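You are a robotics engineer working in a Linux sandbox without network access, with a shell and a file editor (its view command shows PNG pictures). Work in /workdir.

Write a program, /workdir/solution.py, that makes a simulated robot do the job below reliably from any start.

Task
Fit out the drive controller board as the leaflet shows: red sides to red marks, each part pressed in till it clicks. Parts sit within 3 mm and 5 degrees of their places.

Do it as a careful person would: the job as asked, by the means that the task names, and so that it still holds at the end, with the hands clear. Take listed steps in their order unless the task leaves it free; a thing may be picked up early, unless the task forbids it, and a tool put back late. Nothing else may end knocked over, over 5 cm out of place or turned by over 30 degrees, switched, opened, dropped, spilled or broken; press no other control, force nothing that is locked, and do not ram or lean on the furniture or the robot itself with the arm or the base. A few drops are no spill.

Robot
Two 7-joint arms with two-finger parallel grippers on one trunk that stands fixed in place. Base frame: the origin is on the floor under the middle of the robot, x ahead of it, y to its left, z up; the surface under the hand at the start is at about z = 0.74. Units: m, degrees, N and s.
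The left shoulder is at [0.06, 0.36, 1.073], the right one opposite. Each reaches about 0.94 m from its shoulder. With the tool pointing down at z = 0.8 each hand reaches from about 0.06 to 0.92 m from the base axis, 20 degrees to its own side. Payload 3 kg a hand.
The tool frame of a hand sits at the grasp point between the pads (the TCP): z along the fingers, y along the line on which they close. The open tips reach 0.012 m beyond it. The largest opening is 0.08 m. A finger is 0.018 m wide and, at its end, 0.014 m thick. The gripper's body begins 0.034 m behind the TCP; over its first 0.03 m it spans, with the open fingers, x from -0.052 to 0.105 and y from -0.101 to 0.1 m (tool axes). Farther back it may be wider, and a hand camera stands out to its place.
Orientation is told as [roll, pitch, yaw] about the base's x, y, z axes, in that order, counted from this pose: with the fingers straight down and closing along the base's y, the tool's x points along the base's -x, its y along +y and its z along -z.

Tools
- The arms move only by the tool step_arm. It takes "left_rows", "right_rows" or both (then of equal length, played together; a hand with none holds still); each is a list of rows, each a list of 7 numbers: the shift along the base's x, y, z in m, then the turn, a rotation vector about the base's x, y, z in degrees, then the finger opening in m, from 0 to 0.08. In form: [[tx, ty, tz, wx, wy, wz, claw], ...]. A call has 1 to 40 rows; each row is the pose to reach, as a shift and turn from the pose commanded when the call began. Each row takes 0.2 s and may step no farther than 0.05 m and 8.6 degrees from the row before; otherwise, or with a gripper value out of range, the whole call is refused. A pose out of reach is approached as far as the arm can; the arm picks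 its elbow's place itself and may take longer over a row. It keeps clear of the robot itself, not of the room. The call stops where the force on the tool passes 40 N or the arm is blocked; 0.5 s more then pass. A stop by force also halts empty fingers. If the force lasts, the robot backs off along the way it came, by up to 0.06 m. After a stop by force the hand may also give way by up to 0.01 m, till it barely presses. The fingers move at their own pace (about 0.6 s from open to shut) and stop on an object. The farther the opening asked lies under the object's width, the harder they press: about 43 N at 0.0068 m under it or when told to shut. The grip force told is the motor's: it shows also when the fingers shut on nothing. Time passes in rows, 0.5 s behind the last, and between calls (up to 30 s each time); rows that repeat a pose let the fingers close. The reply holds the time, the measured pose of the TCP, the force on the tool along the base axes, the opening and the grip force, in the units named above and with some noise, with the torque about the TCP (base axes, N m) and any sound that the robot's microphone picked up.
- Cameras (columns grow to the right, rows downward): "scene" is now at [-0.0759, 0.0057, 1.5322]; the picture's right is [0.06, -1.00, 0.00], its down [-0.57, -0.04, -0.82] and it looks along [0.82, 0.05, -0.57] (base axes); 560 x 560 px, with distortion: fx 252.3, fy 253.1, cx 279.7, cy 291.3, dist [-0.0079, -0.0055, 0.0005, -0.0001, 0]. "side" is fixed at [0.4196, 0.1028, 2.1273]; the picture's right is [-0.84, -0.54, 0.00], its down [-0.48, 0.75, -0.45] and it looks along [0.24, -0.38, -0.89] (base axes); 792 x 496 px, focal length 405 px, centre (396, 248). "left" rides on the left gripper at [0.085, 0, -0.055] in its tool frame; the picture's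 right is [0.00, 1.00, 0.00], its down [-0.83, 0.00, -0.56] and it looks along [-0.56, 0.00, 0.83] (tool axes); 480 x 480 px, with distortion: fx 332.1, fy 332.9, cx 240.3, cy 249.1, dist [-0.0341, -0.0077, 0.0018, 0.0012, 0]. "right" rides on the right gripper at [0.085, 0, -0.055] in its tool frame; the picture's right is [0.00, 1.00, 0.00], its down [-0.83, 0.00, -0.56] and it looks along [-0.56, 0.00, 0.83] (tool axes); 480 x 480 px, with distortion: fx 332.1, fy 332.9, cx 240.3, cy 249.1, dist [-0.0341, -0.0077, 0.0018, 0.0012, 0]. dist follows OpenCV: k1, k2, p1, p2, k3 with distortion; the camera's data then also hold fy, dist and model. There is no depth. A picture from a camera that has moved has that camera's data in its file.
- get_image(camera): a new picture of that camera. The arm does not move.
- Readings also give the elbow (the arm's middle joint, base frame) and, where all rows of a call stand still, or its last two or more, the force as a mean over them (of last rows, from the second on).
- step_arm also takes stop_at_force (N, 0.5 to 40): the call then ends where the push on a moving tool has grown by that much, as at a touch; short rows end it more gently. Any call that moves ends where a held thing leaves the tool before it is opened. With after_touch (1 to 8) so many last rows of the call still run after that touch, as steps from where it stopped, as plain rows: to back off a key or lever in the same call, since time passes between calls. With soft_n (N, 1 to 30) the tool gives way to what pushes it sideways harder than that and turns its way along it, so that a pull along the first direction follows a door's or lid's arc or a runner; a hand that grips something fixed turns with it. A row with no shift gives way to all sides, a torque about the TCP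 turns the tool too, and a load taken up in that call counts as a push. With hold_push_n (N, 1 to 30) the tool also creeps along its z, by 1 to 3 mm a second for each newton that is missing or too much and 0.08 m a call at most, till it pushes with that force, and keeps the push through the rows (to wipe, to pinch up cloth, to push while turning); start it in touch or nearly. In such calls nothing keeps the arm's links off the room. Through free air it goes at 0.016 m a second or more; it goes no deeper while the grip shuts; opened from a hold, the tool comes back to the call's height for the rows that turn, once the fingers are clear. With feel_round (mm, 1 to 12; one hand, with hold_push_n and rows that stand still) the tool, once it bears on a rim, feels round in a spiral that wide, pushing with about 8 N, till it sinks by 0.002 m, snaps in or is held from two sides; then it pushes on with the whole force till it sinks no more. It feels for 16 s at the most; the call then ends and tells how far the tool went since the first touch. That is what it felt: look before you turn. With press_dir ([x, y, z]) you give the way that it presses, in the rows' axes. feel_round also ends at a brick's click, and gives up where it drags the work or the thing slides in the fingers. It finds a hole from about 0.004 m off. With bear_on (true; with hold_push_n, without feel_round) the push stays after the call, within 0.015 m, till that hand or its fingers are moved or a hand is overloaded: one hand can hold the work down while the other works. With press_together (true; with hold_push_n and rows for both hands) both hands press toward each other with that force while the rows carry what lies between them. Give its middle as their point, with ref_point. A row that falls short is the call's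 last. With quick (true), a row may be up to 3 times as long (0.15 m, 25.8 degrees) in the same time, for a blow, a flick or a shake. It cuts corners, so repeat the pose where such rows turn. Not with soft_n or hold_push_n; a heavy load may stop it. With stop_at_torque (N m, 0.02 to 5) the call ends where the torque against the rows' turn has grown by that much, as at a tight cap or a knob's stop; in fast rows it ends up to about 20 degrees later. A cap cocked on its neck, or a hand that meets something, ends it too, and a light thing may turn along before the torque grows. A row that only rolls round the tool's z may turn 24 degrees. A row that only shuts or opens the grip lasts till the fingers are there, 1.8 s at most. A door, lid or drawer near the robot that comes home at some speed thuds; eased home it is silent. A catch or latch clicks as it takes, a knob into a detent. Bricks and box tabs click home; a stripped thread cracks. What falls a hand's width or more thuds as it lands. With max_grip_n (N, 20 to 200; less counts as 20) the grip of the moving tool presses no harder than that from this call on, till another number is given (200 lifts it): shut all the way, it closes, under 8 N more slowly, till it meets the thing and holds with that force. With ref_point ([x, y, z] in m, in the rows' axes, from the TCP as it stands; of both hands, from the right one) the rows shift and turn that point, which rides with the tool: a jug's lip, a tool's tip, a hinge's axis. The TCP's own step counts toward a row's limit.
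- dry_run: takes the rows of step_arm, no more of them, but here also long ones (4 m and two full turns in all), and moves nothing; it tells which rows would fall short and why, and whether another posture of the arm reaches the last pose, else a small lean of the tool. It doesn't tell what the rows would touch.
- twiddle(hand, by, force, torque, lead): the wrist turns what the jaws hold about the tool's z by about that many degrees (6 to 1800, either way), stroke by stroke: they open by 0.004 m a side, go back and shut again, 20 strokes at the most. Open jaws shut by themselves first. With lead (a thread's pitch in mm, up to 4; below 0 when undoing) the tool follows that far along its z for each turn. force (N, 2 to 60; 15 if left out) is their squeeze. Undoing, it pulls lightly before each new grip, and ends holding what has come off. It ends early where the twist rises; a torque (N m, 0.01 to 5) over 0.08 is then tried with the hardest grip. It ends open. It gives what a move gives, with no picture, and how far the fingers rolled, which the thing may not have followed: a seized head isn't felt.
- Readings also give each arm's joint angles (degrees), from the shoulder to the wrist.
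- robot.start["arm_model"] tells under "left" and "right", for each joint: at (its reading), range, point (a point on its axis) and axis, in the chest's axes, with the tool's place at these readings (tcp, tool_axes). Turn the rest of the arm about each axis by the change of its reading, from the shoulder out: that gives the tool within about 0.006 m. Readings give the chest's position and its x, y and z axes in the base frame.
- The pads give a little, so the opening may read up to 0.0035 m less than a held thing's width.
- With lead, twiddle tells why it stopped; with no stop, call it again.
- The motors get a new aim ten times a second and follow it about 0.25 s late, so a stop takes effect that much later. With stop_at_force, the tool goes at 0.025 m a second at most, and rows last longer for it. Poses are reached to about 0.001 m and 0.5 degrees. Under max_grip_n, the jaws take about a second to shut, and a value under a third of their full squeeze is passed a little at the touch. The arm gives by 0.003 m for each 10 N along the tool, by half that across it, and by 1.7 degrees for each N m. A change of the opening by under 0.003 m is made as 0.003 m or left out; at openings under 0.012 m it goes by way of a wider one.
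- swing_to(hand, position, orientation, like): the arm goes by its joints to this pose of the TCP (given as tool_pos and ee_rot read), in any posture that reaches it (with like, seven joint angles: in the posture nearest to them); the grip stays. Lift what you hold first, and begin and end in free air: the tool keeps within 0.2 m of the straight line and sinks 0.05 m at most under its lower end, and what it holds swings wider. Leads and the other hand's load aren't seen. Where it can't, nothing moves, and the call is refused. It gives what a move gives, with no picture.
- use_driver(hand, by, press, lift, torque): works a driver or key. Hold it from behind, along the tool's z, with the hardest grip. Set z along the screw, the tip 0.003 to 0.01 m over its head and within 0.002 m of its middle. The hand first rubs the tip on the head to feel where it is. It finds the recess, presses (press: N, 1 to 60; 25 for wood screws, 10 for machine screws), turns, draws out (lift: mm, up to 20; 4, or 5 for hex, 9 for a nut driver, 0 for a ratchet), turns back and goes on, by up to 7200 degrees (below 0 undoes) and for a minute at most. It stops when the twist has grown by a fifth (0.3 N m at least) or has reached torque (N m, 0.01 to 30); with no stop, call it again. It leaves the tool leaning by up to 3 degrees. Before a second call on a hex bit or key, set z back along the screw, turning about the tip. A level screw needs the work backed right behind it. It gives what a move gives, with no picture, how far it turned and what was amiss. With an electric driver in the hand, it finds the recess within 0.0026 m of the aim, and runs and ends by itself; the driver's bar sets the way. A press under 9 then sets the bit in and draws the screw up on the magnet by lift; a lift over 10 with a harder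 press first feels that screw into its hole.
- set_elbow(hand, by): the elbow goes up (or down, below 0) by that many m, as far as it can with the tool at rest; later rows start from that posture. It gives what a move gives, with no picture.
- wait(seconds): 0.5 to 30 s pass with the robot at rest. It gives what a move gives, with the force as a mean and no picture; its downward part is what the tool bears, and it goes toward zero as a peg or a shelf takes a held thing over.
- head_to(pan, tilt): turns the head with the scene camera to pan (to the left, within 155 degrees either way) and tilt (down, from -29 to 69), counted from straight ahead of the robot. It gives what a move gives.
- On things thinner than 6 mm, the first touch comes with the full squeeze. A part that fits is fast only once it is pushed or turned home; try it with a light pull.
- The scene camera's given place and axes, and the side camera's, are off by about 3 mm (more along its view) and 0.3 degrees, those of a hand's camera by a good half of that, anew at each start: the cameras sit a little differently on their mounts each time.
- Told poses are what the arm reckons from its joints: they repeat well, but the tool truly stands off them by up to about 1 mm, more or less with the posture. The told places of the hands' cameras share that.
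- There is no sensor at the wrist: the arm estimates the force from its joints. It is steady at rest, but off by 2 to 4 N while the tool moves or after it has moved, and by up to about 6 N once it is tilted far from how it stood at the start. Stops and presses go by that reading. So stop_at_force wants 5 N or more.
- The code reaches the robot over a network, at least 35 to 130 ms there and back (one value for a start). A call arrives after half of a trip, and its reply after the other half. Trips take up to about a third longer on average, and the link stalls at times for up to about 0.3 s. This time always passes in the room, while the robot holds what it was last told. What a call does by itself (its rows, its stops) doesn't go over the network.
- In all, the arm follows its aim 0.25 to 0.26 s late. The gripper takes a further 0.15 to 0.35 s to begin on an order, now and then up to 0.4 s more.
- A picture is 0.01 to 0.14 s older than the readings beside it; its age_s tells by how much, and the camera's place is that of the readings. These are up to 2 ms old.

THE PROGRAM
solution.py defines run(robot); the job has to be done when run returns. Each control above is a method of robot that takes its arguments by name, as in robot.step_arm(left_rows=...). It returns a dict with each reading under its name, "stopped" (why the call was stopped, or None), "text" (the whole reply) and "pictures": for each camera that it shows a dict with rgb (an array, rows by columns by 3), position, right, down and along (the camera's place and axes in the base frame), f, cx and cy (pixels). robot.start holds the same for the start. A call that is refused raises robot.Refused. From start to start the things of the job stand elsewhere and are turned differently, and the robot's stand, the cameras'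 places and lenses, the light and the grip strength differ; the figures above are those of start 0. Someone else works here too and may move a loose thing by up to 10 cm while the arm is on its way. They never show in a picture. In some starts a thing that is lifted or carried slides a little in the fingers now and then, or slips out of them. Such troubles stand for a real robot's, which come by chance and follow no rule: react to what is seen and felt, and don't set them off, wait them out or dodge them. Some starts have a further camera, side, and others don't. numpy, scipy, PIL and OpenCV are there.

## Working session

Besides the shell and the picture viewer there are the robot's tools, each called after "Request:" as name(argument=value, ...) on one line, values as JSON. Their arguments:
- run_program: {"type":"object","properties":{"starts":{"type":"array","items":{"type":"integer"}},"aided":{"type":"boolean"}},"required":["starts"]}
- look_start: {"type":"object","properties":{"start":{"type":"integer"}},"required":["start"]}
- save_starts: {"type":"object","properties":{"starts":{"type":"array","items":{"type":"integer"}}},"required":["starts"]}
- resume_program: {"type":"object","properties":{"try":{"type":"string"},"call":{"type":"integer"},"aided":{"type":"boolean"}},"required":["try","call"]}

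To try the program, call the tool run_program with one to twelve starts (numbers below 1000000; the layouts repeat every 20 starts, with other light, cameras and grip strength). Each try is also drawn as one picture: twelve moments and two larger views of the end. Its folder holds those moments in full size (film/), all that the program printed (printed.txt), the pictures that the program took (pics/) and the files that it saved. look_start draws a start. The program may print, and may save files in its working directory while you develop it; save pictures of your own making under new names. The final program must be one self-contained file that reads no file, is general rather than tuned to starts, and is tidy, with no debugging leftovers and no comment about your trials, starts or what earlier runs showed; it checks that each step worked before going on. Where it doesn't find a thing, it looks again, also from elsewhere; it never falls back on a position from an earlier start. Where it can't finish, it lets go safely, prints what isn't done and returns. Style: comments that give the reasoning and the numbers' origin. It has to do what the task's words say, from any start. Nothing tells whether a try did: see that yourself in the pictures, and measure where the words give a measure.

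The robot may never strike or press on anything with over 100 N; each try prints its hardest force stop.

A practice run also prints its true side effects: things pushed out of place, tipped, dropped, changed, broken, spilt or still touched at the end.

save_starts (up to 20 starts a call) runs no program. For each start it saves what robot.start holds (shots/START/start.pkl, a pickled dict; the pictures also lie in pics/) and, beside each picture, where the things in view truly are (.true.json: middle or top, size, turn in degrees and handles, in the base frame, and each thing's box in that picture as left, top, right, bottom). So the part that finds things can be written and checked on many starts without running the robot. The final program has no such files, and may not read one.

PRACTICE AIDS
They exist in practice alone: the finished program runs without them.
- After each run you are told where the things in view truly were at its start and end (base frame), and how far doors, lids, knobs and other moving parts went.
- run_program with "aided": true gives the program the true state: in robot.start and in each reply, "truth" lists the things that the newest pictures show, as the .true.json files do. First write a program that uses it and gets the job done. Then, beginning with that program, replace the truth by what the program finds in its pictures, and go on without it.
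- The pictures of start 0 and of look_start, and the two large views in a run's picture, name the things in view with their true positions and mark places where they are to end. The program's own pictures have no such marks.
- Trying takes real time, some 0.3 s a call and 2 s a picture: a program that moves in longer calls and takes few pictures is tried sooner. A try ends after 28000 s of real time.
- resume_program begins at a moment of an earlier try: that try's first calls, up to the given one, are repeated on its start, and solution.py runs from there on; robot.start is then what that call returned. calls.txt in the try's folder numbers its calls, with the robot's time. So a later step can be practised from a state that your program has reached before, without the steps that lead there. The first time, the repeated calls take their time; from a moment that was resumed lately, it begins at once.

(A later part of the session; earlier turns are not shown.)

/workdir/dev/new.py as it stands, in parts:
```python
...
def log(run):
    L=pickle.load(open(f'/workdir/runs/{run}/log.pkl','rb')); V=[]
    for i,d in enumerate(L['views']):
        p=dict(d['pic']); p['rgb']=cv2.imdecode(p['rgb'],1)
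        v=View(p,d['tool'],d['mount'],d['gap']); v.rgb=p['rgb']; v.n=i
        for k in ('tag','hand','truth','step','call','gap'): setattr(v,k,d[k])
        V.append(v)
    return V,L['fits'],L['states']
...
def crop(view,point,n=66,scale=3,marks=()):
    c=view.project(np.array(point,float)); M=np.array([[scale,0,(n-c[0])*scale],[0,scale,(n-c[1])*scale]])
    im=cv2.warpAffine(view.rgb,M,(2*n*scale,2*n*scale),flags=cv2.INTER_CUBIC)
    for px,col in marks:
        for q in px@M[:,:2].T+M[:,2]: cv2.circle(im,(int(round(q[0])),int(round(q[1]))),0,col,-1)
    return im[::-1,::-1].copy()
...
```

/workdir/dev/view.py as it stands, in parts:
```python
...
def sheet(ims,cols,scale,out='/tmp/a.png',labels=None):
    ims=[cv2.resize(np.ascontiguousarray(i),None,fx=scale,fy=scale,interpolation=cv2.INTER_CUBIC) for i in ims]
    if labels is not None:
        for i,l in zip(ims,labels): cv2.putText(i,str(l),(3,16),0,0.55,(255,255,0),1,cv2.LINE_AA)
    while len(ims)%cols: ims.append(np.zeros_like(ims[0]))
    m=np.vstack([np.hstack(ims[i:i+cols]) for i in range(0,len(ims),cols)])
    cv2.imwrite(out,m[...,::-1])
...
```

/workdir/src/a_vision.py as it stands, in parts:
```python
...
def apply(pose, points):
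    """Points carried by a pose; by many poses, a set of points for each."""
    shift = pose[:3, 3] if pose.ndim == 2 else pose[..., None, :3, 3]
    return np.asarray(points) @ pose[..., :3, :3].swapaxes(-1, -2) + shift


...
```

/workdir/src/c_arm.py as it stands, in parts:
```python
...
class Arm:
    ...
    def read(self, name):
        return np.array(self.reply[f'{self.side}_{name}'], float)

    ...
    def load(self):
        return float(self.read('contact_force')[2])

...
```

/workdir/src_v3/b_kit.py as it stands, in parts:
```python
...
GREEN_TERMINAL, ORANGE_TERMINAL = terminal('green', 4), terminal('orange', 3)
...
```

```bash
cd /workdir; awk '/SEARCH 1 /,/SEARCH 3 /' runs/012_start26/trace.txt | grep -v "MATCH\|FIT BOARD\| look [0-9]" | cut -c1-260; echo ......; awk '/SEARCH 7 /,/SEARCH 12 /' runs/012_start26/trace.txt | grep -v "MATCH\|FIT BOARD\| look [0-9]" | awk '/MOVE/{n++; if(n>2)next} !/MOVE/{n=0} {print}' | cut -c1-330 | head -60
```

```text
  !SEARCH 1 reach 110 merit 1.06 tilt 89 on board [ 89. -58.   6.] truth off 0.4 tilt 90
  !MOVE 1.6 r x w21.1 L39 L40>t10
  #66 t151 r travel<reach_for pos [ 634.  -142.7  810.5] d [ 0.47 -0.09 -0.39] [0.6, 39.1, -106.1] F [-0.9, 1.2, 0.8] gap 27.0  
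  #67 t153 r reach_for<retrieve pos [ 633.9 -142.7  784.8] d [ 0.26 -0.06 -0.09] [0.6, 39.1, -106.0] F [-0.9, 1.1, -0.2] gap 27.0  
  FIT green terminal block retrieve<advance [18] d [-0.15  0.12  0.04  0.14 -0.07  0.18] sup 0.77 at [ 638.   -127.49  775.65]
  #69 t155 r grip<close_on pos [ 633.9 -142.7  784.9] d [ 0.26 -0.06  0.01] [0.0, 39.0, -106.4] F [-1.5, 0.8, 0.0] gap 20.1  
  #70 t156 r close_on<retrieve pos [ 634.1 -142.5  798.8] d [ 0.46  0.14 -0.09] [0.0, 39.0, -106.4] F [-0.9, 1.6, -0.8] gap 20.1  
  #72 t162 r travel<lay_down pos [ 634.6 -139.4  796. ] d [-0.32  0.06  0.03] [0.1, -40.3, 29.7] F [-0.1, -0.2, -0.9] gap 20.1  
  #73 t164 r lay_down<retrieve pos [ 635.6 -139.3  785.2] d [0.68 0.16 1.23] [0.0, -40.4, 29.7] F [-2.1, -0.2, 3.6] gap 20.1  
  #74 t166 r grip<release pos [ 635.6 -139.2  784. ] d [0.68 0.26 0.03] [0.0, -40.4, 29.7] F [-0.8, 0.2, 1.4] gap 27.3  
  #75 t168 r release<lay_down pos [ 635.  -139.6  814. ] d [ 0.08 -0.14  0.03] [0.0, -40.3, 29.7] F [0.9, -0.4, -1.7] gap 27.3  
  #76 t172 r travel<look_at pos [ 633.2 -109.1  863.2] d [0.25 0.51 0.12] [0.0, -0.2, -69.9] F [0.6, 0.0, -0.9] gap 80.0  
  #78 t178 r travel<look_at pos [ 633.4 -161.6  863.5] d [ 0.45 -0.31  0.42] [0.0, -0.2, 70.2] F [-0.1, 0.1, -0.8] gap 80.0  
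  #80 t181 r travel<look_at pos [ 615.  -134.9  863. ] d [ 0.14  0.55 -0.08] [-0.1, -0.4, 0.1] F [0.3, -1.0, -1.0] gap 80.0  
  !SEARCH 2 reach 110 merit 1.13 tilt 51 on board [ 84. -44.   6.] truth off 0.4 tilt 53
  !MOVE 1.5 r x w21.1 L11 L30>t10
  #83 t191 r travel<reach_for pos [ 643.7 -133.4  811.8] d [ 0.69  0.19 -0.33] [-0.6, 10.5, 30.5] F [-1.1, -0.7, 1.8] gap 27.0  
  #84 t193 r reach_for<retrieve pos [ 643.7 -133.7  785.8] d [ 0.52  0.17 -0.33] [-0.6, 10.5, 30.5] F [0.7, -1.3, 1.1] gap 27.0  
  FIT green terminal block retrieve<advance [22] d [ 0.03  0.32  0.08  0.08  0.01 -0.05] sup 0.69 at [ 641.26 -135.35  768.9 ]
  #86 t195 r grip<close_on pos [ 643.7 -133.7  785.9] d [ 0.52  0.17 -0.23] [-0.6, 10.5, 30.5] F [0.7, -1.3, 1.1] gap 20.1  
  #87 t196 r close_on<retrieve pos [ 643.4 -133.9  800.1] d [ 0.22 -0.03 -0.03] [-0.6, 10.5, 30.5] F [2.1, -1.0, -3.0] gap 20.1  
  #88 t199 r travel<lay_down pos [ 635.  -139.2  792.9] d [ 0.1  -0.22 -0.08] [0.1, -30.0, 30.0] F [-0.5, 1.6, -0.7] gap 20.1  
  #89 t201 r lay_down<retrieve pos [ 635.3 -138.2  783.1] d [0.4  0.78 2.12] [0.0, -30.1, 30.0] F [-0.5, 0.5, 4.2] gap 20.1  
  #90 t203 r grip<release pos [ 635.2 -138.2  783.1] d [0.3  0.78 2.12] [0.1, -30.0, 30.0] F [0.8, 0.6, -0.3] gap 27.3  
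  #91 t204 r release<lay_down pos [ 635.1 -138.9  811.4] d [0.2  0.08 0.42] [0.1, -30.0, 30.0] F [-0.6, 0.1, -2.3] gap 27.3  
  #92 t208 r travel<look_at pos [ 631.1 -109.   862.9] d [-0.01  0.35 -0.15] [0.0, -0.3, -70.1] F [-0.7, 0.4, -1.4] gap 80.0  
  #94 t213 r travel<look_at pos [ 631.  -161.   863.3] d [-0.11  0.03  0.25] [0.0, -0.2, 70.1] F [1.2, 1.5, -0.3] gap 80.0  
  #96 t217 r travel<look_at pos [ 613.6 -134.9  863.3] d [0.59 0.29 0.25] [0.2, -0.2, -0.1] F [-0.2, 0.1, 0.0] gap 80.0  
  !SEARCH 3 reach 110 merit 1.12 tilt 89 on board [ 79. -41.   6.] truth off 0.3 tilt 90
......
  !SEARCH 7 reach 110 merit 1.14 tilt 87 on board [100. -60.   6.] truth off 0.5 tilt 90
  !MOVE 3.8 r z w19.9 L3 L0>t90
  #167 t381 r travel<reach_for pos [ 642.3 -148.4  808.5] d [-0.17 -0.34  0.45] [3.5, -0.7, 163.8] F [-1.1, 0.9, 0.5] gap 26.0  
  #168 t383 r reach_for<retrieve pos [ 642.1 -150.1  782.2] d [ 0.06 -0.56  0.1 ] [3.5, -0.7, 163.8] F [0.4, 0.6, 1.9] gap 26.0  
  FIT green terminal block retrieve<advance [42] d [ 0.38 -0.11  0.11  0.01  0.03 -0.35] sup 0.34 at [ 636.07 -137.51  774.97]
  #170 t385 r grip<close_on pos [ 642.  -150.   782.3] d [-0.04 -0.46  0.2 ] [3.5, -0.7, 163.8] F [0.4, 0.6, 1.9] gap 18.6  
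  #171 t386 r close_on<retrieve pos [ 641.3 -150.   796.8] d [-0.74 -0.46  0.7 ] [3.5, -0.7, 163.8] F [-0.5, -0.1, -2.4] gap 18.6  
  #172 t388 r travel<lay_down pos [ 635.2 -140.2  792.5] d [ 0.32 -0.79  0.12] [0.1, 0.0, 150.0] F [0.3, 0.6, 0.7] gap 18.6  
  #173 t390 r lay_down<retrieve pos [ 635.1 -140.2  782.9] d [ 0.22 -0.79  2.52] [0.1, 0.0, 150.1] F [-1.2, -0.2, 1.8] gap 18.6 NOT THERE ["stopped in row 7 (right hand): the force on the tool changed by as much as was asked; the commanded pose now lies on the row's line, as far along as the tool got"]
  #174 t392 r grip<release pos [ 635.1 -140.2  782.9] d [0. 0. 0.] [0.1, 0.0, 150.1] F [-1.2, -0.2, 1.8] gap 25.7  
  #175 t393 r release<lay_down pos [ 634.9 -140.4  813.2] d [-0.2 -0.2  0.3] [0.1, 0.0, 150.1] F [-0.1, 0.2, -2.2] gap 25.7  
  #177 t401 r travel<look_at pos [ 625.4 -113.8  862.6] d [-0.28  0.58 -0.56] [0.0, 0.0, -70.2] F [0.2, 0.2, -0.3] gap 79.7  
  #179 t406 r travel<look_at pos [ 626.1 -165.3  863.5] d [0.42 0.76 0.34] [-0.1, 0.2, 70.2] F [-0.2, 0.6, 0.1] gap 79.7  
  #181 t409 r travel<look_at pos [ 607.7 -140.4  862.7] d [ 0.11 -0.18 -0.46] [0.1, -0.2, 0.2] F [1.2, -1.7, 1.5] gap 79.7  
  !SEARCH 8 reach 110 merit 0.99 tilt 88 on board [ 88. -66.   6.] truth off 0.5 tilt 90
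  !MOVE 4.2 l x w21.1 L23 L55>t10
  !MOVE 4.3 r x w21.1 L23 L55>t10
  #185 t420 r travel<reach_for pos [ 625.5 -137.2  811.4] d [ 0.2   0.52 -0.07] [-0.7, -22.8, 59.4] F [-1.6, 1.3, -0.4] gap 27.3  
  #186 t422 r reach_for<retrieve pos [ 625.5 -137.6  785.2] d [-0.11  0.3  -0.27] [-0.7, -22.8, 59.4] F [-0.3, 0.5, 0.9] gap 27.3  
  FIT green terminal block retrieve<advance [46] d [-0.05  0.15 -0.29  0.03  0.    0.  ] sup 0.60 at [ 632.37 -126.77  775.16]
  #188 t424 r grip<close_on pos [ 625.5 -137.5  785.2] d [-0.11  0.4  -0.27] [-0.7, -22.8, 59.4] F [-0.2, 0.5, 0.9] gap 20.1  
  #189 t425 r close_on<retrieve pos [ 625.2 -137.6  799. ] d [-0.41  0.3  -0.47] [-0.7, -22.8, 59.4] F [-1.1, 0.2, -2.1] gap 20.1  
  #191 t433 r travel<lay_down pos [ 634.9 -139.3  792.7] d [-0.09 -0.03 -0.51] [-0.2, 55.1, -120.4] F [-1.7, 0.1, -0.2] gap 20.1  
  #192 t435 r lay_down<retrieve pos [ 635.3 -138.5  782.3] d [0.31 0.77 1.09] [-0.2, 55.1, -120.3] F [-1.3, -0.4, 0.5] gap 20.1 NOT THERE ["stopped in row 7 (right hand): the force on the tool changed by as much as was asked; the commanded pose now lies on the row's line, as far along as the tool got"]
  #193 t436 r grip<release pos [ 635.2 -138.5  782.3] d [-0.1  0.   0. ] [-0.2, 55.1, -120.3] F [-1.4, -0.4, 0.3] gap 27.3  
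  #194 t438 r release<lay_down pos [ 635.1 -138.2  812.2] d [-0.2  0.3 -0.1] [-0.2, 55.1, -120.3] F [-2.8, 0.4, -1.9] gap 27.3  
  #195 t441 r travel<look_at pos [ 630.5 -104.5  863.4] d [-0.32 -0.36  0.51] [0.1, 0.0, -70.0] F [0.7, -0.5, -0.3] gap 79.7  
  #197 t446 r travel<look_at pos [ 631.3 -155.5  863. ] d [0.48 0.32 0.11] [-0.1, 0.1, 70.1] F [0.7, 1.5, -1.2] gap 79.7  
  #199 t449 r travel<look_at pos [ 612.6 -129.5  863.2] d [-0.13  0.48  0.31] [-0.2, 0.0, -0.2] F [0.8, -0.5, -1.4] gap 79.7  
  !SEARCH 9 reach 110 merit 0.94 tilt 89 on board [ 70. -45.   6.] truth off 0.5 tilt 90
  !MOVE 5.6 r z w19.9 L30 L25>t90
  #202 t459 r travel<reach_for pos [ 645.6 -117.7  815.3] d [-0.46 -0.16 -0.29] [1.6, -29.7, -30.7] F [0.1, -0.7, -1.2] gap 26.0  
  #203 t461 r reach_for<retrieve pos [ 646.1 -117.3  789.6] d [-0.22 -0.22  0.01] [1.6, -29.7, -30.7] F [-1.1, -0.2, 1.3] gap 26.0  
  FIT green terminal block retrieve<advance [50] d [-0.19 -0.03 -0.07 -0.01  0.04  0.  ] sup 0.42 at [ 642.79 -126.21  775.56]
  #205 t463 r grip<close_on pos [ 646.1 -117.3  789.6] d [-0.22 -0.22  0.01] [1.6, -29.7, -30.7] F [-1.0, -0.2, 1.3] gap 18.3  
  #206 t464 r close_on<retrieve pos [ 645.9 -117.7  803.4] d [-0.42 -0.62 -0.19] [1.6, -29.7, -30.7] F [-0.2, -1.0, -2.6] gap 18.3  
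  #208 t471 r travel<lay_down pos [ 634.4 -139.4  800.7] d [-0.12 -0.1   0.06] [-0.1, -25.1, 149.9] F [-0.2, -0.7, 0.3] gap 18.3  
  #209 t473 r lay_down<retrieve pos [ 634.6 -139.5  790.7] d [ 0.08 -0.2   2.06] [-0.1, -25.1, 149.9] F [-0.1, 0.2, 1.7] gap 18.3 NOT THERE ["stopped in row 7 (right hand): the force on the tool changed by as much as was asked; the commanded pose now lies on the row's line, as far along as the tool got"]
  #210 t475 r grip<release pos [ 634.6 -139.6  790.7] d [ 0.  -0.1  0. ] [-0.1, -25.1, 149.9] F [-0.1, 0.1, 1.6] gap 25.1  
  #211 t476 r release<lay_down pos [ 634.6 -139.3  820.4] d [ 0.   0.2 -0.3] [-0.1, -25.1, 149.8] F [-1.3, 1.4, -0.4] gap 25.1  
  #213 t484 r travel<look_at pos [ 621.3 -110.9  862.9] d [ 0.5   0.19 -0.32] [0.0, -0.1, -70.0] F [0.3, -0.2, -1.1] gap 80.0  
  #215 t489 r travel<look_at pos [ 620.9 -162.8  862.6] d [ 0.1  -0.03 -0.62] [-0.1, -0.1, 70.1] F [0.4, 0.8, -1.3] gap 80.0  
  #217 t492 r travel<look_at pos [ 602.9 -136.6  863.1] d [ 0.19  0.33 -0.12] [0.3, -0.3, -0.1] F [1.6, -1.0, -1.0] gap 80.0  
  !SEARCH 10 reach 110 merit 0.94 tilt 88 on board [ 92. -59.   6.] truth off 0.5 tilt 90
  !MOVE 5.3 l x w21.1 L23 L55>t10
  !MOVE 5.4 r x w21.1 L28 L50>t10
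  #221 t504 r travel<reach_for pos [ 626.  -154.3  809.4] d [ 0.14 -0.45 -0.28] [-0.1, -28.3, 60.1] F [-2.2, 0.7, -1.3] gap 27.0  
  #222 t506 r reach_for<retrieve pos [ 626.2 -154.1  783.8] d [ 0.26 -0.2   0.12] [-0.1, -28.3, 60.1] F [-1.9, 0.5, -0.2] gap 27.0  
  FIT green terminal block retrieve<advance [54] d [-0.15  0.07 -0.06  0.02  0.05 -0.01] sup 0.67 at [ 639.22 -130.69  775.33]
  #224 t508 r grip<close_on pos [ 626.2 -154.1  783.9] d [ 0.26 -0.2   0.22] [-0.1, -28.3, 60.1] F [-1.8, 0.6, -0.1] gap 20.1  
  #225 t508 r close_on<retrieve pos [ 626.  -153.8  796.8] d [ 0.06  0.1  -0.88] [-0.1, -28.3, 60.1] F [-0.1, 0.1, -2.9] gap 20.1  
  #227 t516 r travel<lay_down pos [ 635.1 -139.5  806.1] d [ 0.24 -0.33 -0.17] [0.3, 49.8, -119.7] F [0.3, 1.0, -1.7] gap 20.1  
  #228 t518 r lay_down<retrieve pos [ 635.3 -139.2  796. ] d [ 0.44 -0.03  1.73] [0.2, 49.8, -119.7] F [-0.8, 0.0, 0.5] gap 20.1 NOT THERE ["stopped in row 7 (right hand): the force on the tool changed by as much as was asked; the commanded pose now lies on the row's line, as far along as the tool got"]
  #229 t520 r grip<release pos [ 635.4 -139.2  796. ] d [0.1 0.  0. ] [0.2, 49.8, -119.7] F [-0.7, 0.3, 0.3] gap 27.0  
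  #230 t521 r release<lay_down pos [ 635.1 -139.   826.3] d [-0.2  0.2  0.3] [0.2, 49.8, -119.7] F [-0.9, 1.3, -1.5] gap 27.0  
  #231 t523 r travel<look_at pos [ 633.1 -127.2  847.8] d [  2.63 -21.78 -15.25] [6.9, 33.4, -97.7] F [-1.8, 0.8, -2.9] gap 79.7 NOT THERE ['right hand out of reach, approached as far as the arm can: row 6 (row 6: joint 5, 6 at its end (1 is at the shoulder); short by 0.004 m and 7.0 degrees)']
  #233 t524 r travel<look_at pos [ 631.8 -127.7  849. ] d [  1.33  29.4  -14.05] [7.5, 33.5, -96.9] F [-0.2, 2.0, -1.8] gap 79.7 NOT THERE ['right hand out of reach, approached as far as the arm can: row 1 (row 1: joint 5, 6 at its end (1 is at the shoulder); short by 0.001 m and 6.0 degrees)']
  #235 t525 r travel<look_at pos [ 632.  -128.5  849.2] d [ 19.62   2.76 -13.85] [8.1, 33.1, -95.7] F [-1.3, 1.1, -3.0] gap 79.7 NOT THERE ['right hand out of reach, approached as far as the arm can: row 1 (row 1: joint 5, 6 at its end (1 is at the shoulder); short by 0.001 m and 6.0 degrees)']
  !SEARCH 11 reach 110 merit 1.21 tilt 88 on board [ 70. -44.   7.] truth off 1.0 tilt 90
  !MOVE 7.0 r z w19.9 L15 L10>t90
```

```bash
cd /workdir; python - <<'E'
exec(open('/workdir/dev/new.py').read())
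st=pickle.load(open('shots/0/start.pkl','rb'))
print([ (j['range']) for j in st['arm_model']['right']['joints']] if 'joints' in st['arm_model']['right'] else st['arm_model']['right'])
L=pickle.load(open('runs/012_start26/log.pkl','rb')); V,F,S=log('012_start26'); ims=[]
for k in (2,3):
    s=L['searches'][k]
    for n in s['views']: ims.append(crop(V[n],apply(s['pose'],GREEN_TERMINAL.shape.middle),34,6))
sheet(ims,3,1)
E
```

```text
{'at': [9.75, -4.77, 5.19, 133.73, 0.52, 50.95, 14.54], 'range': [[-164.0, 164.0], [-99.0, 99.0], [-164.0, 164.0], [6.0, 174.0], [-164.0, 164.0], [-33.0, 179.0], [-209.0, 119.0]], 'point': [[0.06, -0.36, 0.0], [0.06, -0.36, 0.0], [0.0341, -0.3645, 0.3149], [0.1135, -0.3432, 0.3217], [0.4525, -0.2543, 0.1443], [0.4525, -0.2543, 0.1443], [0.5378, -0.2321, 0.0374]], 'axis': [[0.0, 0.0, 1.0], [-0.1693, 0.9856, 0.0], [-0.082, -0.0141, 0.9965], [-0.2575, 0.9663, -0.0075], [0.7524, 0.1956, -0.629], [-0.2519, 0.9677, -0.0004], [0.0014, -0.0001, -1.0]], 'slides': [False, False, False, False, False, False, False], 'tcp': [0.5379, -0.2321, -0.0626], 'tool_axes': [[-1.0, -0.0008, -0.0014], [-0.0008, 1.0, -0.0001], [0.0014, -0.0001, -1.0]]}
```

View /tmp/a.png

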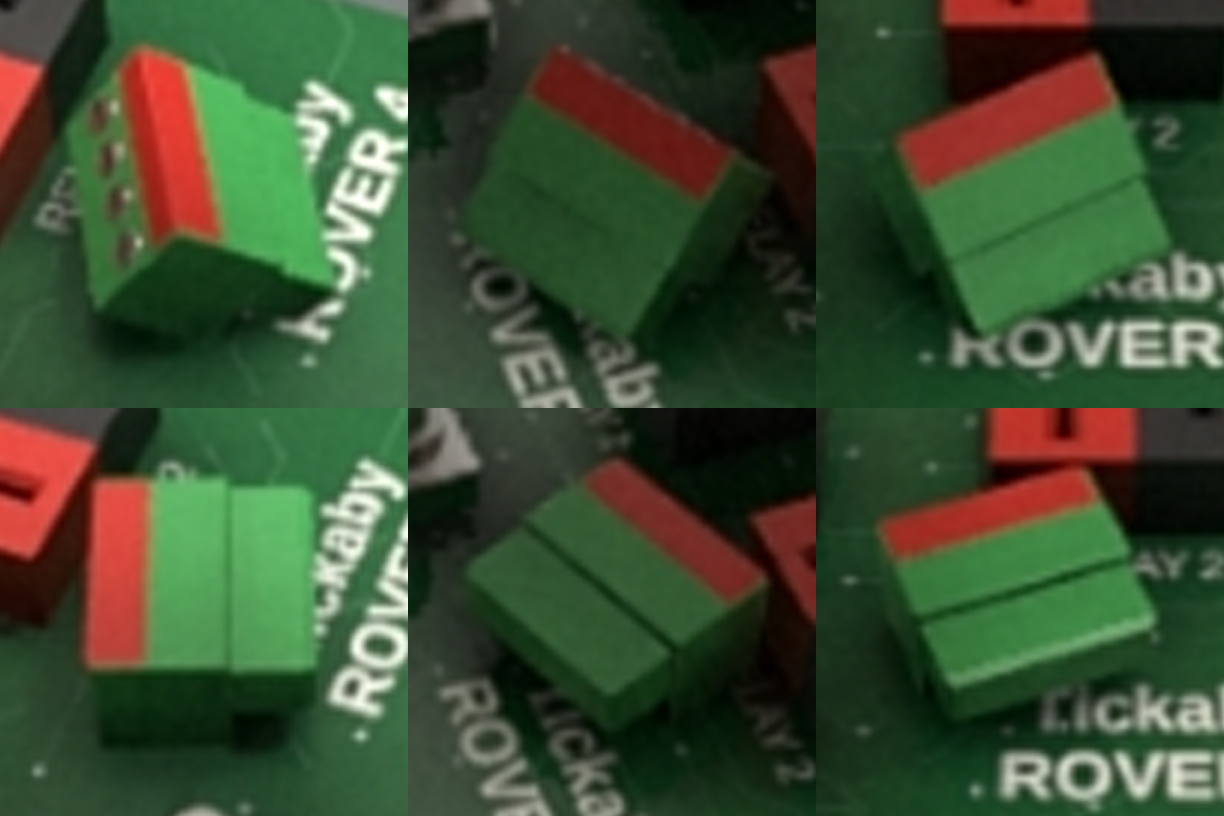

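```bash
cd /workdir && ls && cat mk.sh && wc -l src/*.py && cat src/c_arm.py
```

```text
__pycache__
dev
mk.sh
pics
runs
shots
solution.py
src
src_v1
src_v2
src_v3
start0
truth_all.txt
#!/bin/sh
# mk.sh [final | dev/exp.py]
cd /workdir; cat src/[a-y]_*.py > solution.py
[ "$1" = final ] || cat src/z_dev.py $1 >> solution.py
python -m py_compile solution.py
  345 src/a_vision.py
  120 src/b_kit.py
  286 src/b_search.py
  193 src/c_arm.py
  197 src/c_plan.py
  484 src/d_job.py
   97 src/z_dev.py
 1722 total


# ------------------------------------------------------------------ the arms

TOOL_DOWN = np.diag([-1., 1, -1, 1])
TIP = 12.        # the fingertips lie this far beyond the TCP
WRIST = 207.     # and the wrist this far behind it (arm model)
REACH = 793.     # of the wrist from the shoulder; the arm is straight at about 806
TWIST = 130.     # how far the hand turns outward from the arm's line before its last joint is near its end
SLANT = .17


class Setback(Exception):
    """Something went otherwise than planned; the step goes on with a new look."""

    def __init__(self, reason, place=None):
        super().__init__(reason)
        self.place = place  # where to look for the part, if that has changed


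def hand_pose(position, yaw=0.):
    return frame((0, 0, yaw), position) @ TOOL_DOWN


def raised(pose, by):
    return shifted(z=by) @ pose


def at_height(pose, z):
    return raised(pose, z - pose[2, 3])


def lean_of(hand):
    return tilt_of(hand @ TOOL_DOWN)


def skin(spacing, *boxes):
    """Points over the surfaces of boxes, each given by its ranges in x, y and z."""
    points = []
    for ranges in np.array(boxes, float):
        grid = lattice(*(np.linspace(low, high, int((high - low) / spacing) + 2) for low, high in ranges))
        points.append(grid[(grid[..., None] == ranges).any((1, 2))])
    return np.vstack(points)


# In the tool frame: a fingertip with its pad at y = 0, its shank, and the hand's body, cable box, camera
# and wrist. The task gives the outer measures; the others are from the other hand's pictures.
FINGERTIP = skin(4, ((-9, 9), (0, 14), (0, TIP)))
FINGER = np.vstack([FINGERTIP, skin(9, ((-11, 11), (5, 21), (-34, -5)))])
HAND = skin(13, ((-24, 24), (-101, 101), (-46, -34)), ((-52, -40), (-30, 30), (-52, -40)),
            ((74, 86), (-24, 24), (-53, -41)), ((93, 105), (-24, 24), (-72, -60)), ((-55, 55), (-55, 55), (-87, -75)))


def finger_points(hands, openings, finger=FINGER):
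    one = finger + np.multiply.outer(openings / 2, (0, 1, 0))[..., None, :]
    return apply(hands, np.concatenate([one, one * (1, -1, 1)], -2))


class Arm:
    """One arm with its gripper and camera. It keeps track of the commanded pose, as rows count from it."""

    def __init__(self, robot, side):
        self.robot, self.side, self.reply = robot, side, robot.start
        self.aim, self.opening = self.tool, min(self.gap, 80)
        self.outward = 1 if side == 'left' else -1
        self.shoulder = np.array([60., 360. * self.outward, 1073.])
        self.mount = None                    # the camera's pose in the tool frame
        self.part, self.held = None, None    # the kind of part in the fingers, and its pose in the tool frame
        self.clicked = False

    def read(self, name):
        return np.array(self.reply[f'{self.side}_{name}'], float)

    @property
    def tool(self):
        turn = Rotation.from_euler('xyz', self.read('ee_rot'), degrees=True).as_rotvec(degrees=True)
        return frame(turn, self.read('tool_pos') * 1000) @ TOOL_DOWN

    @property
    def gap(self):
        return float(self.read('finger_gap')) * 1000

    @property
    def holds(self):
        return self.opening == 0 and self.gap > 1

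    @property
    def load(self):
        return float(self.read('contact_force')[2])

    def reaches(self, poses):
        wrist = poses[..., :3, 3] - WRIST * poses[..., :3, 2] - self.shoulder
        yaw = yaw_of(poses @ TOOL_DOWN)
        twist = self.outward * (yaw - np.degrees(np.arctan2(wrist[..., 1], wrist[..., 0])))
        return (norm(wrist, axis=-1) <= REACH) & (twist < TWIST) & (np.abs(yaw) < 170)

    def hanging(self, pose):
        """How far the hand or the part in it reach under the TCP."""
        points = [finger_points(pose, np.array(self.opening)), apply(pose, HAND)]
        if self.part:
            points.append(apply(pose @ self.held, self.part.shape.corners))
        return pose[2, 3] - np.vstack(points)[:, 2].min()

    def look(self):
        picture = self.robot.get_image(camera=self.side)['pictures'][self.side]
        if self.mount is None:
            told = shifted(*np.array(picture['position']) * 1000)
            axes = np.array([picture['right'], picture['down'], picture['along']]).T
            told[:3, :3] = Rotation.from_matrix(axes).as_matrix()
            self.mount = inv(self.tool) @ told
        return View(picture, self.tool, self.mount, self.gap)

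    def path(self, goals, step, turn=7.):
        """Poses in steps from the commanded one through the goals.

        Turns are counted from the hanging hand, so that the wrist never goes the long way round.
        """
        ends = [np.r_[turn_of(pose @ TOOL_DOWN), pose[:3, 3]] for pose in (self.aim, *goals)]
        poses = []
        for a, b in zip(ends, ends[1:]):
            count = int(np.ceil(max(norm(b[:3] - a[:3]) / turn, norm(b[3:] - a[3:]) / step, 1)))
            poses += [frame(row[:3], row[3:]) @ TOOL_DOWN for row in np.linspace(a, b, count + 1)[1:]]
        return poses

    def rows(self, poses):
        rows = [[*(pose[:3, 3] - self.aim[:3, 3]) / 1000, *turn_of(pose @ inv(self.aim)), self.opening / 1000]
                for pose in poses]
        return {f'{self.side}_rows': np.array(rows).tolist()}

    def manages(self, *goals):
        """Whether the robot itself expects to get through these poses."""
        try:
            return 'short' not in self.robot.dry_run(**self.rows(self.path(goals, 150, 20)))['text']
        except self.robot.Refused:
            return False

    def move(self, *goals, opening=None, step=40., rest=1, pressing=False, **options):
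        """Goes through these poses and tells whether it got there."""
        if opening is not None:
            self.opening, self.part = float(np.clip(opening, 0, 80)), None
        path = self.path(goals, step)
        path += path[-1:] * rest
        for first in range(0, len(path), 24):  # 24 rows of 7 degrees stay under half a turn
            poses, gap = path[first:first + 24], self.gap
            try:
                self.reply = self.robot.step_arm(**self.rows(poses), **options)
            except self.robot.Refused as refusal:
                raise Setback(f'a move was refused: {refusal}') from refusal
            self.clicked |= any(sound in self.reply['text'] for sound in ('snap', 'click'))
            # A stop, or a pose out of reach, leaves the command where the hand is.
            short = self.reply['stopped'] or not pressing and norm((self.tool - poses[-1])[:3, 3]) > 2.5
            self.aim = self.tool if short else poses[-1]
            if self.part and (self.gap < gap - 2.5 or 'left the tool' in self.reply['text']):
                self.part = None
                raise Setback('the part slipped out of the fingers', self.tool[:3, 3])
            if short:
                return False
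        return True

    def grip(self, opening):
        """Moves only the fingers, and gives them time to get there."""
        self.move(self.aim, opening=opening, rest=3, pressing=True)

    def land(self, goal, point, within):
        """Comes down to a pose so that a point of the tool frame is within so many mm of its place.

        Every approach ends about 0.3 mm off at random, and friction swallows small corrections.
        So the approach is repeated, less the mean error so far, till one of them ends well.
        """
        spot, bias = apply(goal, point), np.zeros(6)
        for count in range(1, 11):
            aim = shifted(*-bias[3:]) @ turned(goal, -bias[:3], spot)
            if not self.move(raised(aim, 8), aim, step=4):
                break
            error = np.r_[turn_of(self.tool @ inv(goal)), apply(self.tool, point) - spot]
            if norm(error[3:5]) < within * (1 + count / 12) and norm(error[:3]) < .7:
                break
            bias += error / (count + .4)

    def push(self, line, by):
        """Lowers the command along the upright through the pose line.

        Held back by the work, the arm springs: 2 N for each mm that the command runs ahead. It also
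        tries to straighten, which would shove the board, so the command slants toward the shoulder.
        """
        z = self.aim[2, 3] - by
        ahead = self.tool[2, 3] - z if self.load > 4 else 0
        inward = unit((self.shoulder - line[:3, 3])[:2])
        self.move(shifted(*inward * SLANT * max(ahead, 0)) @ at_height(line, z), step=1.5, rest=2, pressing=True)

    def relax(self):
        """Takes the push off without lifting."""
        self.move(self.tool, step=4, pressing=True)
```

```bash
cd /workdir && cat src/c_plan.py
```

```text
# ------------------------------------------------------------------ gripping a part that lies anyhow

BARE_SPOT = (92, -58, 0)               # where the board has nothing but print
OPEN_SIDE = np.array([.9, -.436, 0])   # from there a leaning hand hangs over the board's edge and bare mat
FACING = np.array([.866, .5, 0])       # and a part whose x runs this way has room for a finger at each end
LEANS = range(0, 21, 4)


def grip_pose(kind, lean=0.):
    """The usual grip: the tool's pose in the part's frame. The hand may lean back, for more reach."""
    lowest = 9 * np.sin(np.radians(lean))  # a leaning fingertip dips by half its width
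    pads = TIP - 5                          # the middle of the pads' hold, beyond the TCP
    return shifted(kind.grip_x, 0, kind.tips + 5 + lowest) @ frame((lean, 0, 0)) @ hand_pose((0, 0, pads), 90)


def headroom(relief, hands, openings, floor=MAT):
    """How far hands at these poses could sink before they meet something."""
    return np.minimum(relief.over(finger_points(hands, openings), 1, floor).min(-1),
                      relief.over(apply(hands, HAND), 7, floor).min(-1) - 2)


class Grips:
    """All ways to hold a kind of part: tool poses in its frame, with their widths and a cost for a poor hold.

    Costs are counted in moves: 1 is as bad as having to set the part down and take it once more.
    """

    def __init__(self, kind):
        shape = kind.shape
        self.centre = np.average((shape.low + shape.high) / 2, 0, (shape.high - shape.low).prod(1))
        corners = np.vstack([lattice(*zip(low, high)) for low, high in zip(shape.low, shape.high)])
        self.hull = corners[ConvexHull(corners).vertices]
        tables, ups = [(np.array([grip_pose(kind, lean) for lean in LEANS]), [kind.width] * len(LEANS), [0] * len(LEANS))], []
        for line, u, v in (np.roll(np.eye(3), -axis, 0) for axis in range(3)):
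            # How far the part stands out toward either finger, over a plane through its centre.
            grid = plane_grid((-25, -25), (25, 25), 0, .7).reshape(-1, 3) @ (u, v, line)
            out = np.array([500 - 500 * shape.cast(np.eye(4), self.centre + eye, grid - eye)[0]
                            for eye in (500 * line, -500 * line)])
            solid = np.isfinite(out).all(0)
            for angle in np.radians(range(0, 360, 5)):
                ups.append(np.cos(angle) * u + np.sin(angle) * v)
                tables.append(self.holds(line, ups[-1], np.float32(grid[solid]), out[:, None, solid]))
        self.poses, self.widths, self.costs = map(np.concatenate, zip(*tables))
        self.usual = np.arange(len(self.poses)) < len(LEANS)
        # Let go with each of these ways up, give or take 4 degrees, it topples into a resting pose.
        self.ups = np.array(ups)
        rests = self.settled(unit(self.ups[:, None] + np.random.default_rng(0).normal(0, .07, (12, 3))))
        tilts, falls = angle_of(rests[..., 2]), angle_of((rests * self.ups[:, None]).sum(2))
        self.rest_tilts = np.median(tilts, 1)
        self.rest_costs = tilts.mean(1) / 60 + (falls.mean(1) / 45) ** 2

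    def holds(self, line, ahead, grid, out):
        """The grips that close along line with the fingers pointing ahead, at various depths and offsets."""
        across = np.cross(line, ahead)
        deep, aside = np.float32(lattice(np.arange(-9, 13, 1.5), range(-9, 10, 3))).T[..., None]
        inside = np.minimum(deep - grid @ np.float32(ahead), 9 - np.abs(grid @ np.float32(across) - aside))
        faces = np.where(inside > -1, out, -99).max(2)
        # The pads give by about 0.7 mm, and hold fully only what is 3 mm inside their rim.
        touch = np.clip(inside / 3, 0, 1) * (out > faces[..., None] - .7) * .7 ** 2
        area = touch.sum(2) + .001
        middles = touch @ grid / area[..., None]
        costs = 5 / area.min(0) + .02 * norm(middles.mean(0), axis=1) + .1 * norm(middles[0] - middles[1], axis=1)
        poses = frame(shift=self.centre + np.outer(faces[0] - faces[1], line) / 2 + (deep - TIP) * ahead + aside * across)
        poses[:, :3, :3] = np.c_[across, line, ahead]
        keep = (costs < 4) & (faces.sum(0) > 3.5)
        return (np.vstack([poses[keep], poses[keep] @ frame((0, 0, 180))]),
                np.tile(faces.sum(0)[keep], 2), np.tile(costs[keep], 2))

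    def settled(self, ups):
        """Rolls the part over its lowest corner, a degree or so at a time, the way its weight pulls."""
        arms = self.centre - self.hull
        for _ in range(200):
            arm = arms[(ups @ arms.T).argmax(-1)]
            ups = unit(ups - unit(arm - ups * (arm * ups).sum(-1, keepdims=True)) / 45)
        return ups


grips_of = cache(Grips)


@dataclass
class Move:
    cost: float
    arm: Arm
    part: np.ndarray      # where the part is
    grip: np.ndarray      # the tool's pose in the part's frame, once it is gripped
    width: float
    opening: float
    take: np.ndarray      # the tool's pose to grip it
    leave: np.ndarray     # and to let it go
    final: bool           # in its socket rather than on the bare spot


class Planner:
    """Weighs the ways to take a stray part and either start it in its socket or lay it down better.

    One move turns it by about a quarter at most, as the hand can lean only so far either way.
    """

    def __init__(self, step, pose, relief, views, tried):
        self.step, self.kind, self.relief, self.grips = step, step[0], relief, grips_of(step[0])
        self.evidence = [Evidence(view, [*relief.things, (self.kind.shape, pose)]) for view in views]
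        self.pose = pose
        self.failed = [move for move in tried
                       if move.part[2, :3] @ pose[2, :3] > .85 and norm((move.part - pose)[:3, 3]) < 25]
        # The hand's poses over the bare spot, by yaw and lean; its camera keeps it from leaning far that way.
        self.releases = np.array([[frame((0, 0, yaw), apply(relief.board, BARE_SPOT)) @ frame((0, lean, 0)) @ TOOL_DOWN
                                   for lean in range(-45, 61, 5)] for yaw in range(-165, 166, 15)])

    def takes(self, part, ease, twist):
        """The grips that are free: their numbers, the hand's poses, its openings and the costs.

        The line of closing is brought up to ease degrees nearer the level and turned by twist about the
        upright. The pads then square the part.
        """
        grips, relief = self.grips, self.relief
        lines = grips.poses[:, :3, 1] @ part[:3, :3].T
        eased = np.clip(90 - angle_of(lines[:, 2]), -ease, ease)
        centre = apply(part, grips.centre)
        hands = turned(part, unit(np.cross(UP, lines)) * eased[:, None], centre) @ grips.poses
        hands = turned(hands, twist * UP, centre)
        openings = grips.widths + 6 + .3 * np.abs(eased) + .5 * abs(twist)
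        i = np.flatnonzero((lean_of(hands) < 63) & (np.abs(hands[:, 2, 1]) < .5) & (np.abs(eased) >= ease / 3))
        # The fingers go no lower than the part, since what it lies on may be unknown.
        lowest = apply(part, grips.hull)[:, 2].min()
        floor = min(MAT, lowest - relief.board[2, 3])
        i = i[finger_points(hands[i], openings[i], FINGERTIP)[..., 2].min(-1) > lowest + .3]
        i = i[headroom(relief, hands[i], openings[i], floor) > .2]
        hands, openings = hands[i], openings[i]
        tips = finger_points(hands, openings, FINGERTIP)
        tight = relief.over(tips, 3, floor).min(-1) < 0
        # Foam and loose parts aren't in the relief. A point is in one where two views show no known thing behind it.
        known = np.array([seen.read(seen.known, tips, np.nan) for seen in self.evidence])
        crowded = (((known < 0).sum(0) > 1) & ~(known > 0).any(0)).mean(-1)
        on_board = lowest > relief.board[2, 3] - 3
        costs = (grips.costs[i] + np.abs(eased[i]) * grips.widths[i] / 600 + .6 * tight + 4 * crowded
                 + (lean_of(hands) / (90 if on_board else 35)) ** 2 + (hands[:, 2, 1] / .35) ** 2 + abs(twist) / 10)
        for move in self.failed:  # what came to nothing before: the same faces, and more so the very same grip
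            change = norm((hands - move.take)[:, :3, 3], axis=1) / 8 + norm((hands - move.take)[:, :3, 2], axis=1)
            costs += .7 * np.abs(grips.poses[i, :3, 1] @ move.grip[:3, 1]) + np.exp(-change)
        return i, hands, openings, costs

    def insertions(self, arm, i):
        """The hand's poses at the socket for these grips, and their costs."""
        grips = self.grips
        hands = home_pose(self.relief.board, self.step) @ grips.poses[i]
        free = headroom(self.relief, hands, grips.widths[i] + 5) > 0
        # A leaning hand pushes less straight. So what can stand is first stood up, for the usual grip.
        costs = np.where(free, (lean_of(hands) / 40) ** 2 + (2 if grips.rest_tilts.min() < 45 else 0), np.inf)
        costs[grips.usual[i] & (tilt_of(self.pose) < 6)] = 0
        return raised(hands, self.kind.depth), np.where(arm.reaches(hands), costs, np.inf)

    def layings(self, arm, i):
        """The hand's best poses over the bare spot for these grips, and the cost of what is then left to do."""
        grips, releases, board = self.grips, self.releases, self.relief.board[:3, :3]
        held = inv(grips.poses[i])
        ups = releases[0, :, 2, :3]
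        heights = -(apply(held, grips.hull) @ ups.T).min(1)
        rest = (np.float32(ups @ held[:, :3, :3]) @ np.float32(grips.ups.T)).argmax(2)
        widths, width_of = np.unique(np.ceil(grips.widths[i] / 3) * 3, return_inverse=True)
        least = np.array([.3 - headroom(self.relief, releases, width + 5) for width in widths])[width_of]

        def along(axis, direction):
            return np.einsum('nj,ylj->nyl', held[:, :3, axis], board @ direction @ releases[..., :3, :3])

        # Upright it should face about the way of its socket; else lie so that a hand on the open side can roll it.
        tilts = grips.rest_tilts[rest][:, None]
        facing = along(0, FACING) if self.kind.period == 360 else np.abs(along(0, FACING))
        awry = np.where(tilts < 45, np.maximum(1.2 - 2 * facing, .3 - .3 * facing),
                        4 - 4 * np.where(tilts < 135, along(2, OPEN_SIDE), np.abs(along(1, OPEN_SIDE))))
        costs = 1 + grips.rest_costs[rest][:, None] + np.minimum(awry, 1) + (lean_of(releases) / 90) ** 2
        costs[(heights[:, None] < least) | ~arm.reaches(raised(releases, 15))] = np.inf
        yaw, lean = np.unravel_index(costs.reshape(len(i), -1).argmin(1), releases.shape[:2])
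        each = np.arange(len(i))
        return frame(shift=np.outer(heights[each, lean], UP)) @ releases[yaw, lean], costs[each, yaw, lean]

    def moves(self, arms):
        """The best moves, best first and no two of them much alike."""
        spins, offered = (0,) if self.kind.period == 360 else (0, 180), []
        for twists in (0,), (-20, 20), (-40, 40):  # a twisted grip is a last resort, to get the part out of a corner
            moves = []
            for spin, ease, twist in product(spins, (0, 15), twists):
                part = self.pose @ frame((0, 0, spin))
                takes = self.takes(part, ease, twist)
                for arm, final in product(arms, (False,) if twist else (False, True)):
                    i, hands, openings, costs = (each[arm.reaches(takes[1])] for each in takes)
                    if len(i):
                        leaves, rest = (self.insertions if final else self.layings)(arm, i)
                        moves += [Move(cost, arm, part, self.grips.poses[k], self.grips.widths[k], *poses, final)
                                  for cost, k, *poses in zip(costs + rest, i, openings, hands, leaves) if cost < 12]
            for move in sorted(moves, key=lambda move: move.cost):
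                if all(move.arm is not other.arm or move.final != other.final
                       or norm((move.take - other.take)[:3, :3]) > .15 for other in offered):
                    offered.append(move)
                    yield move
```

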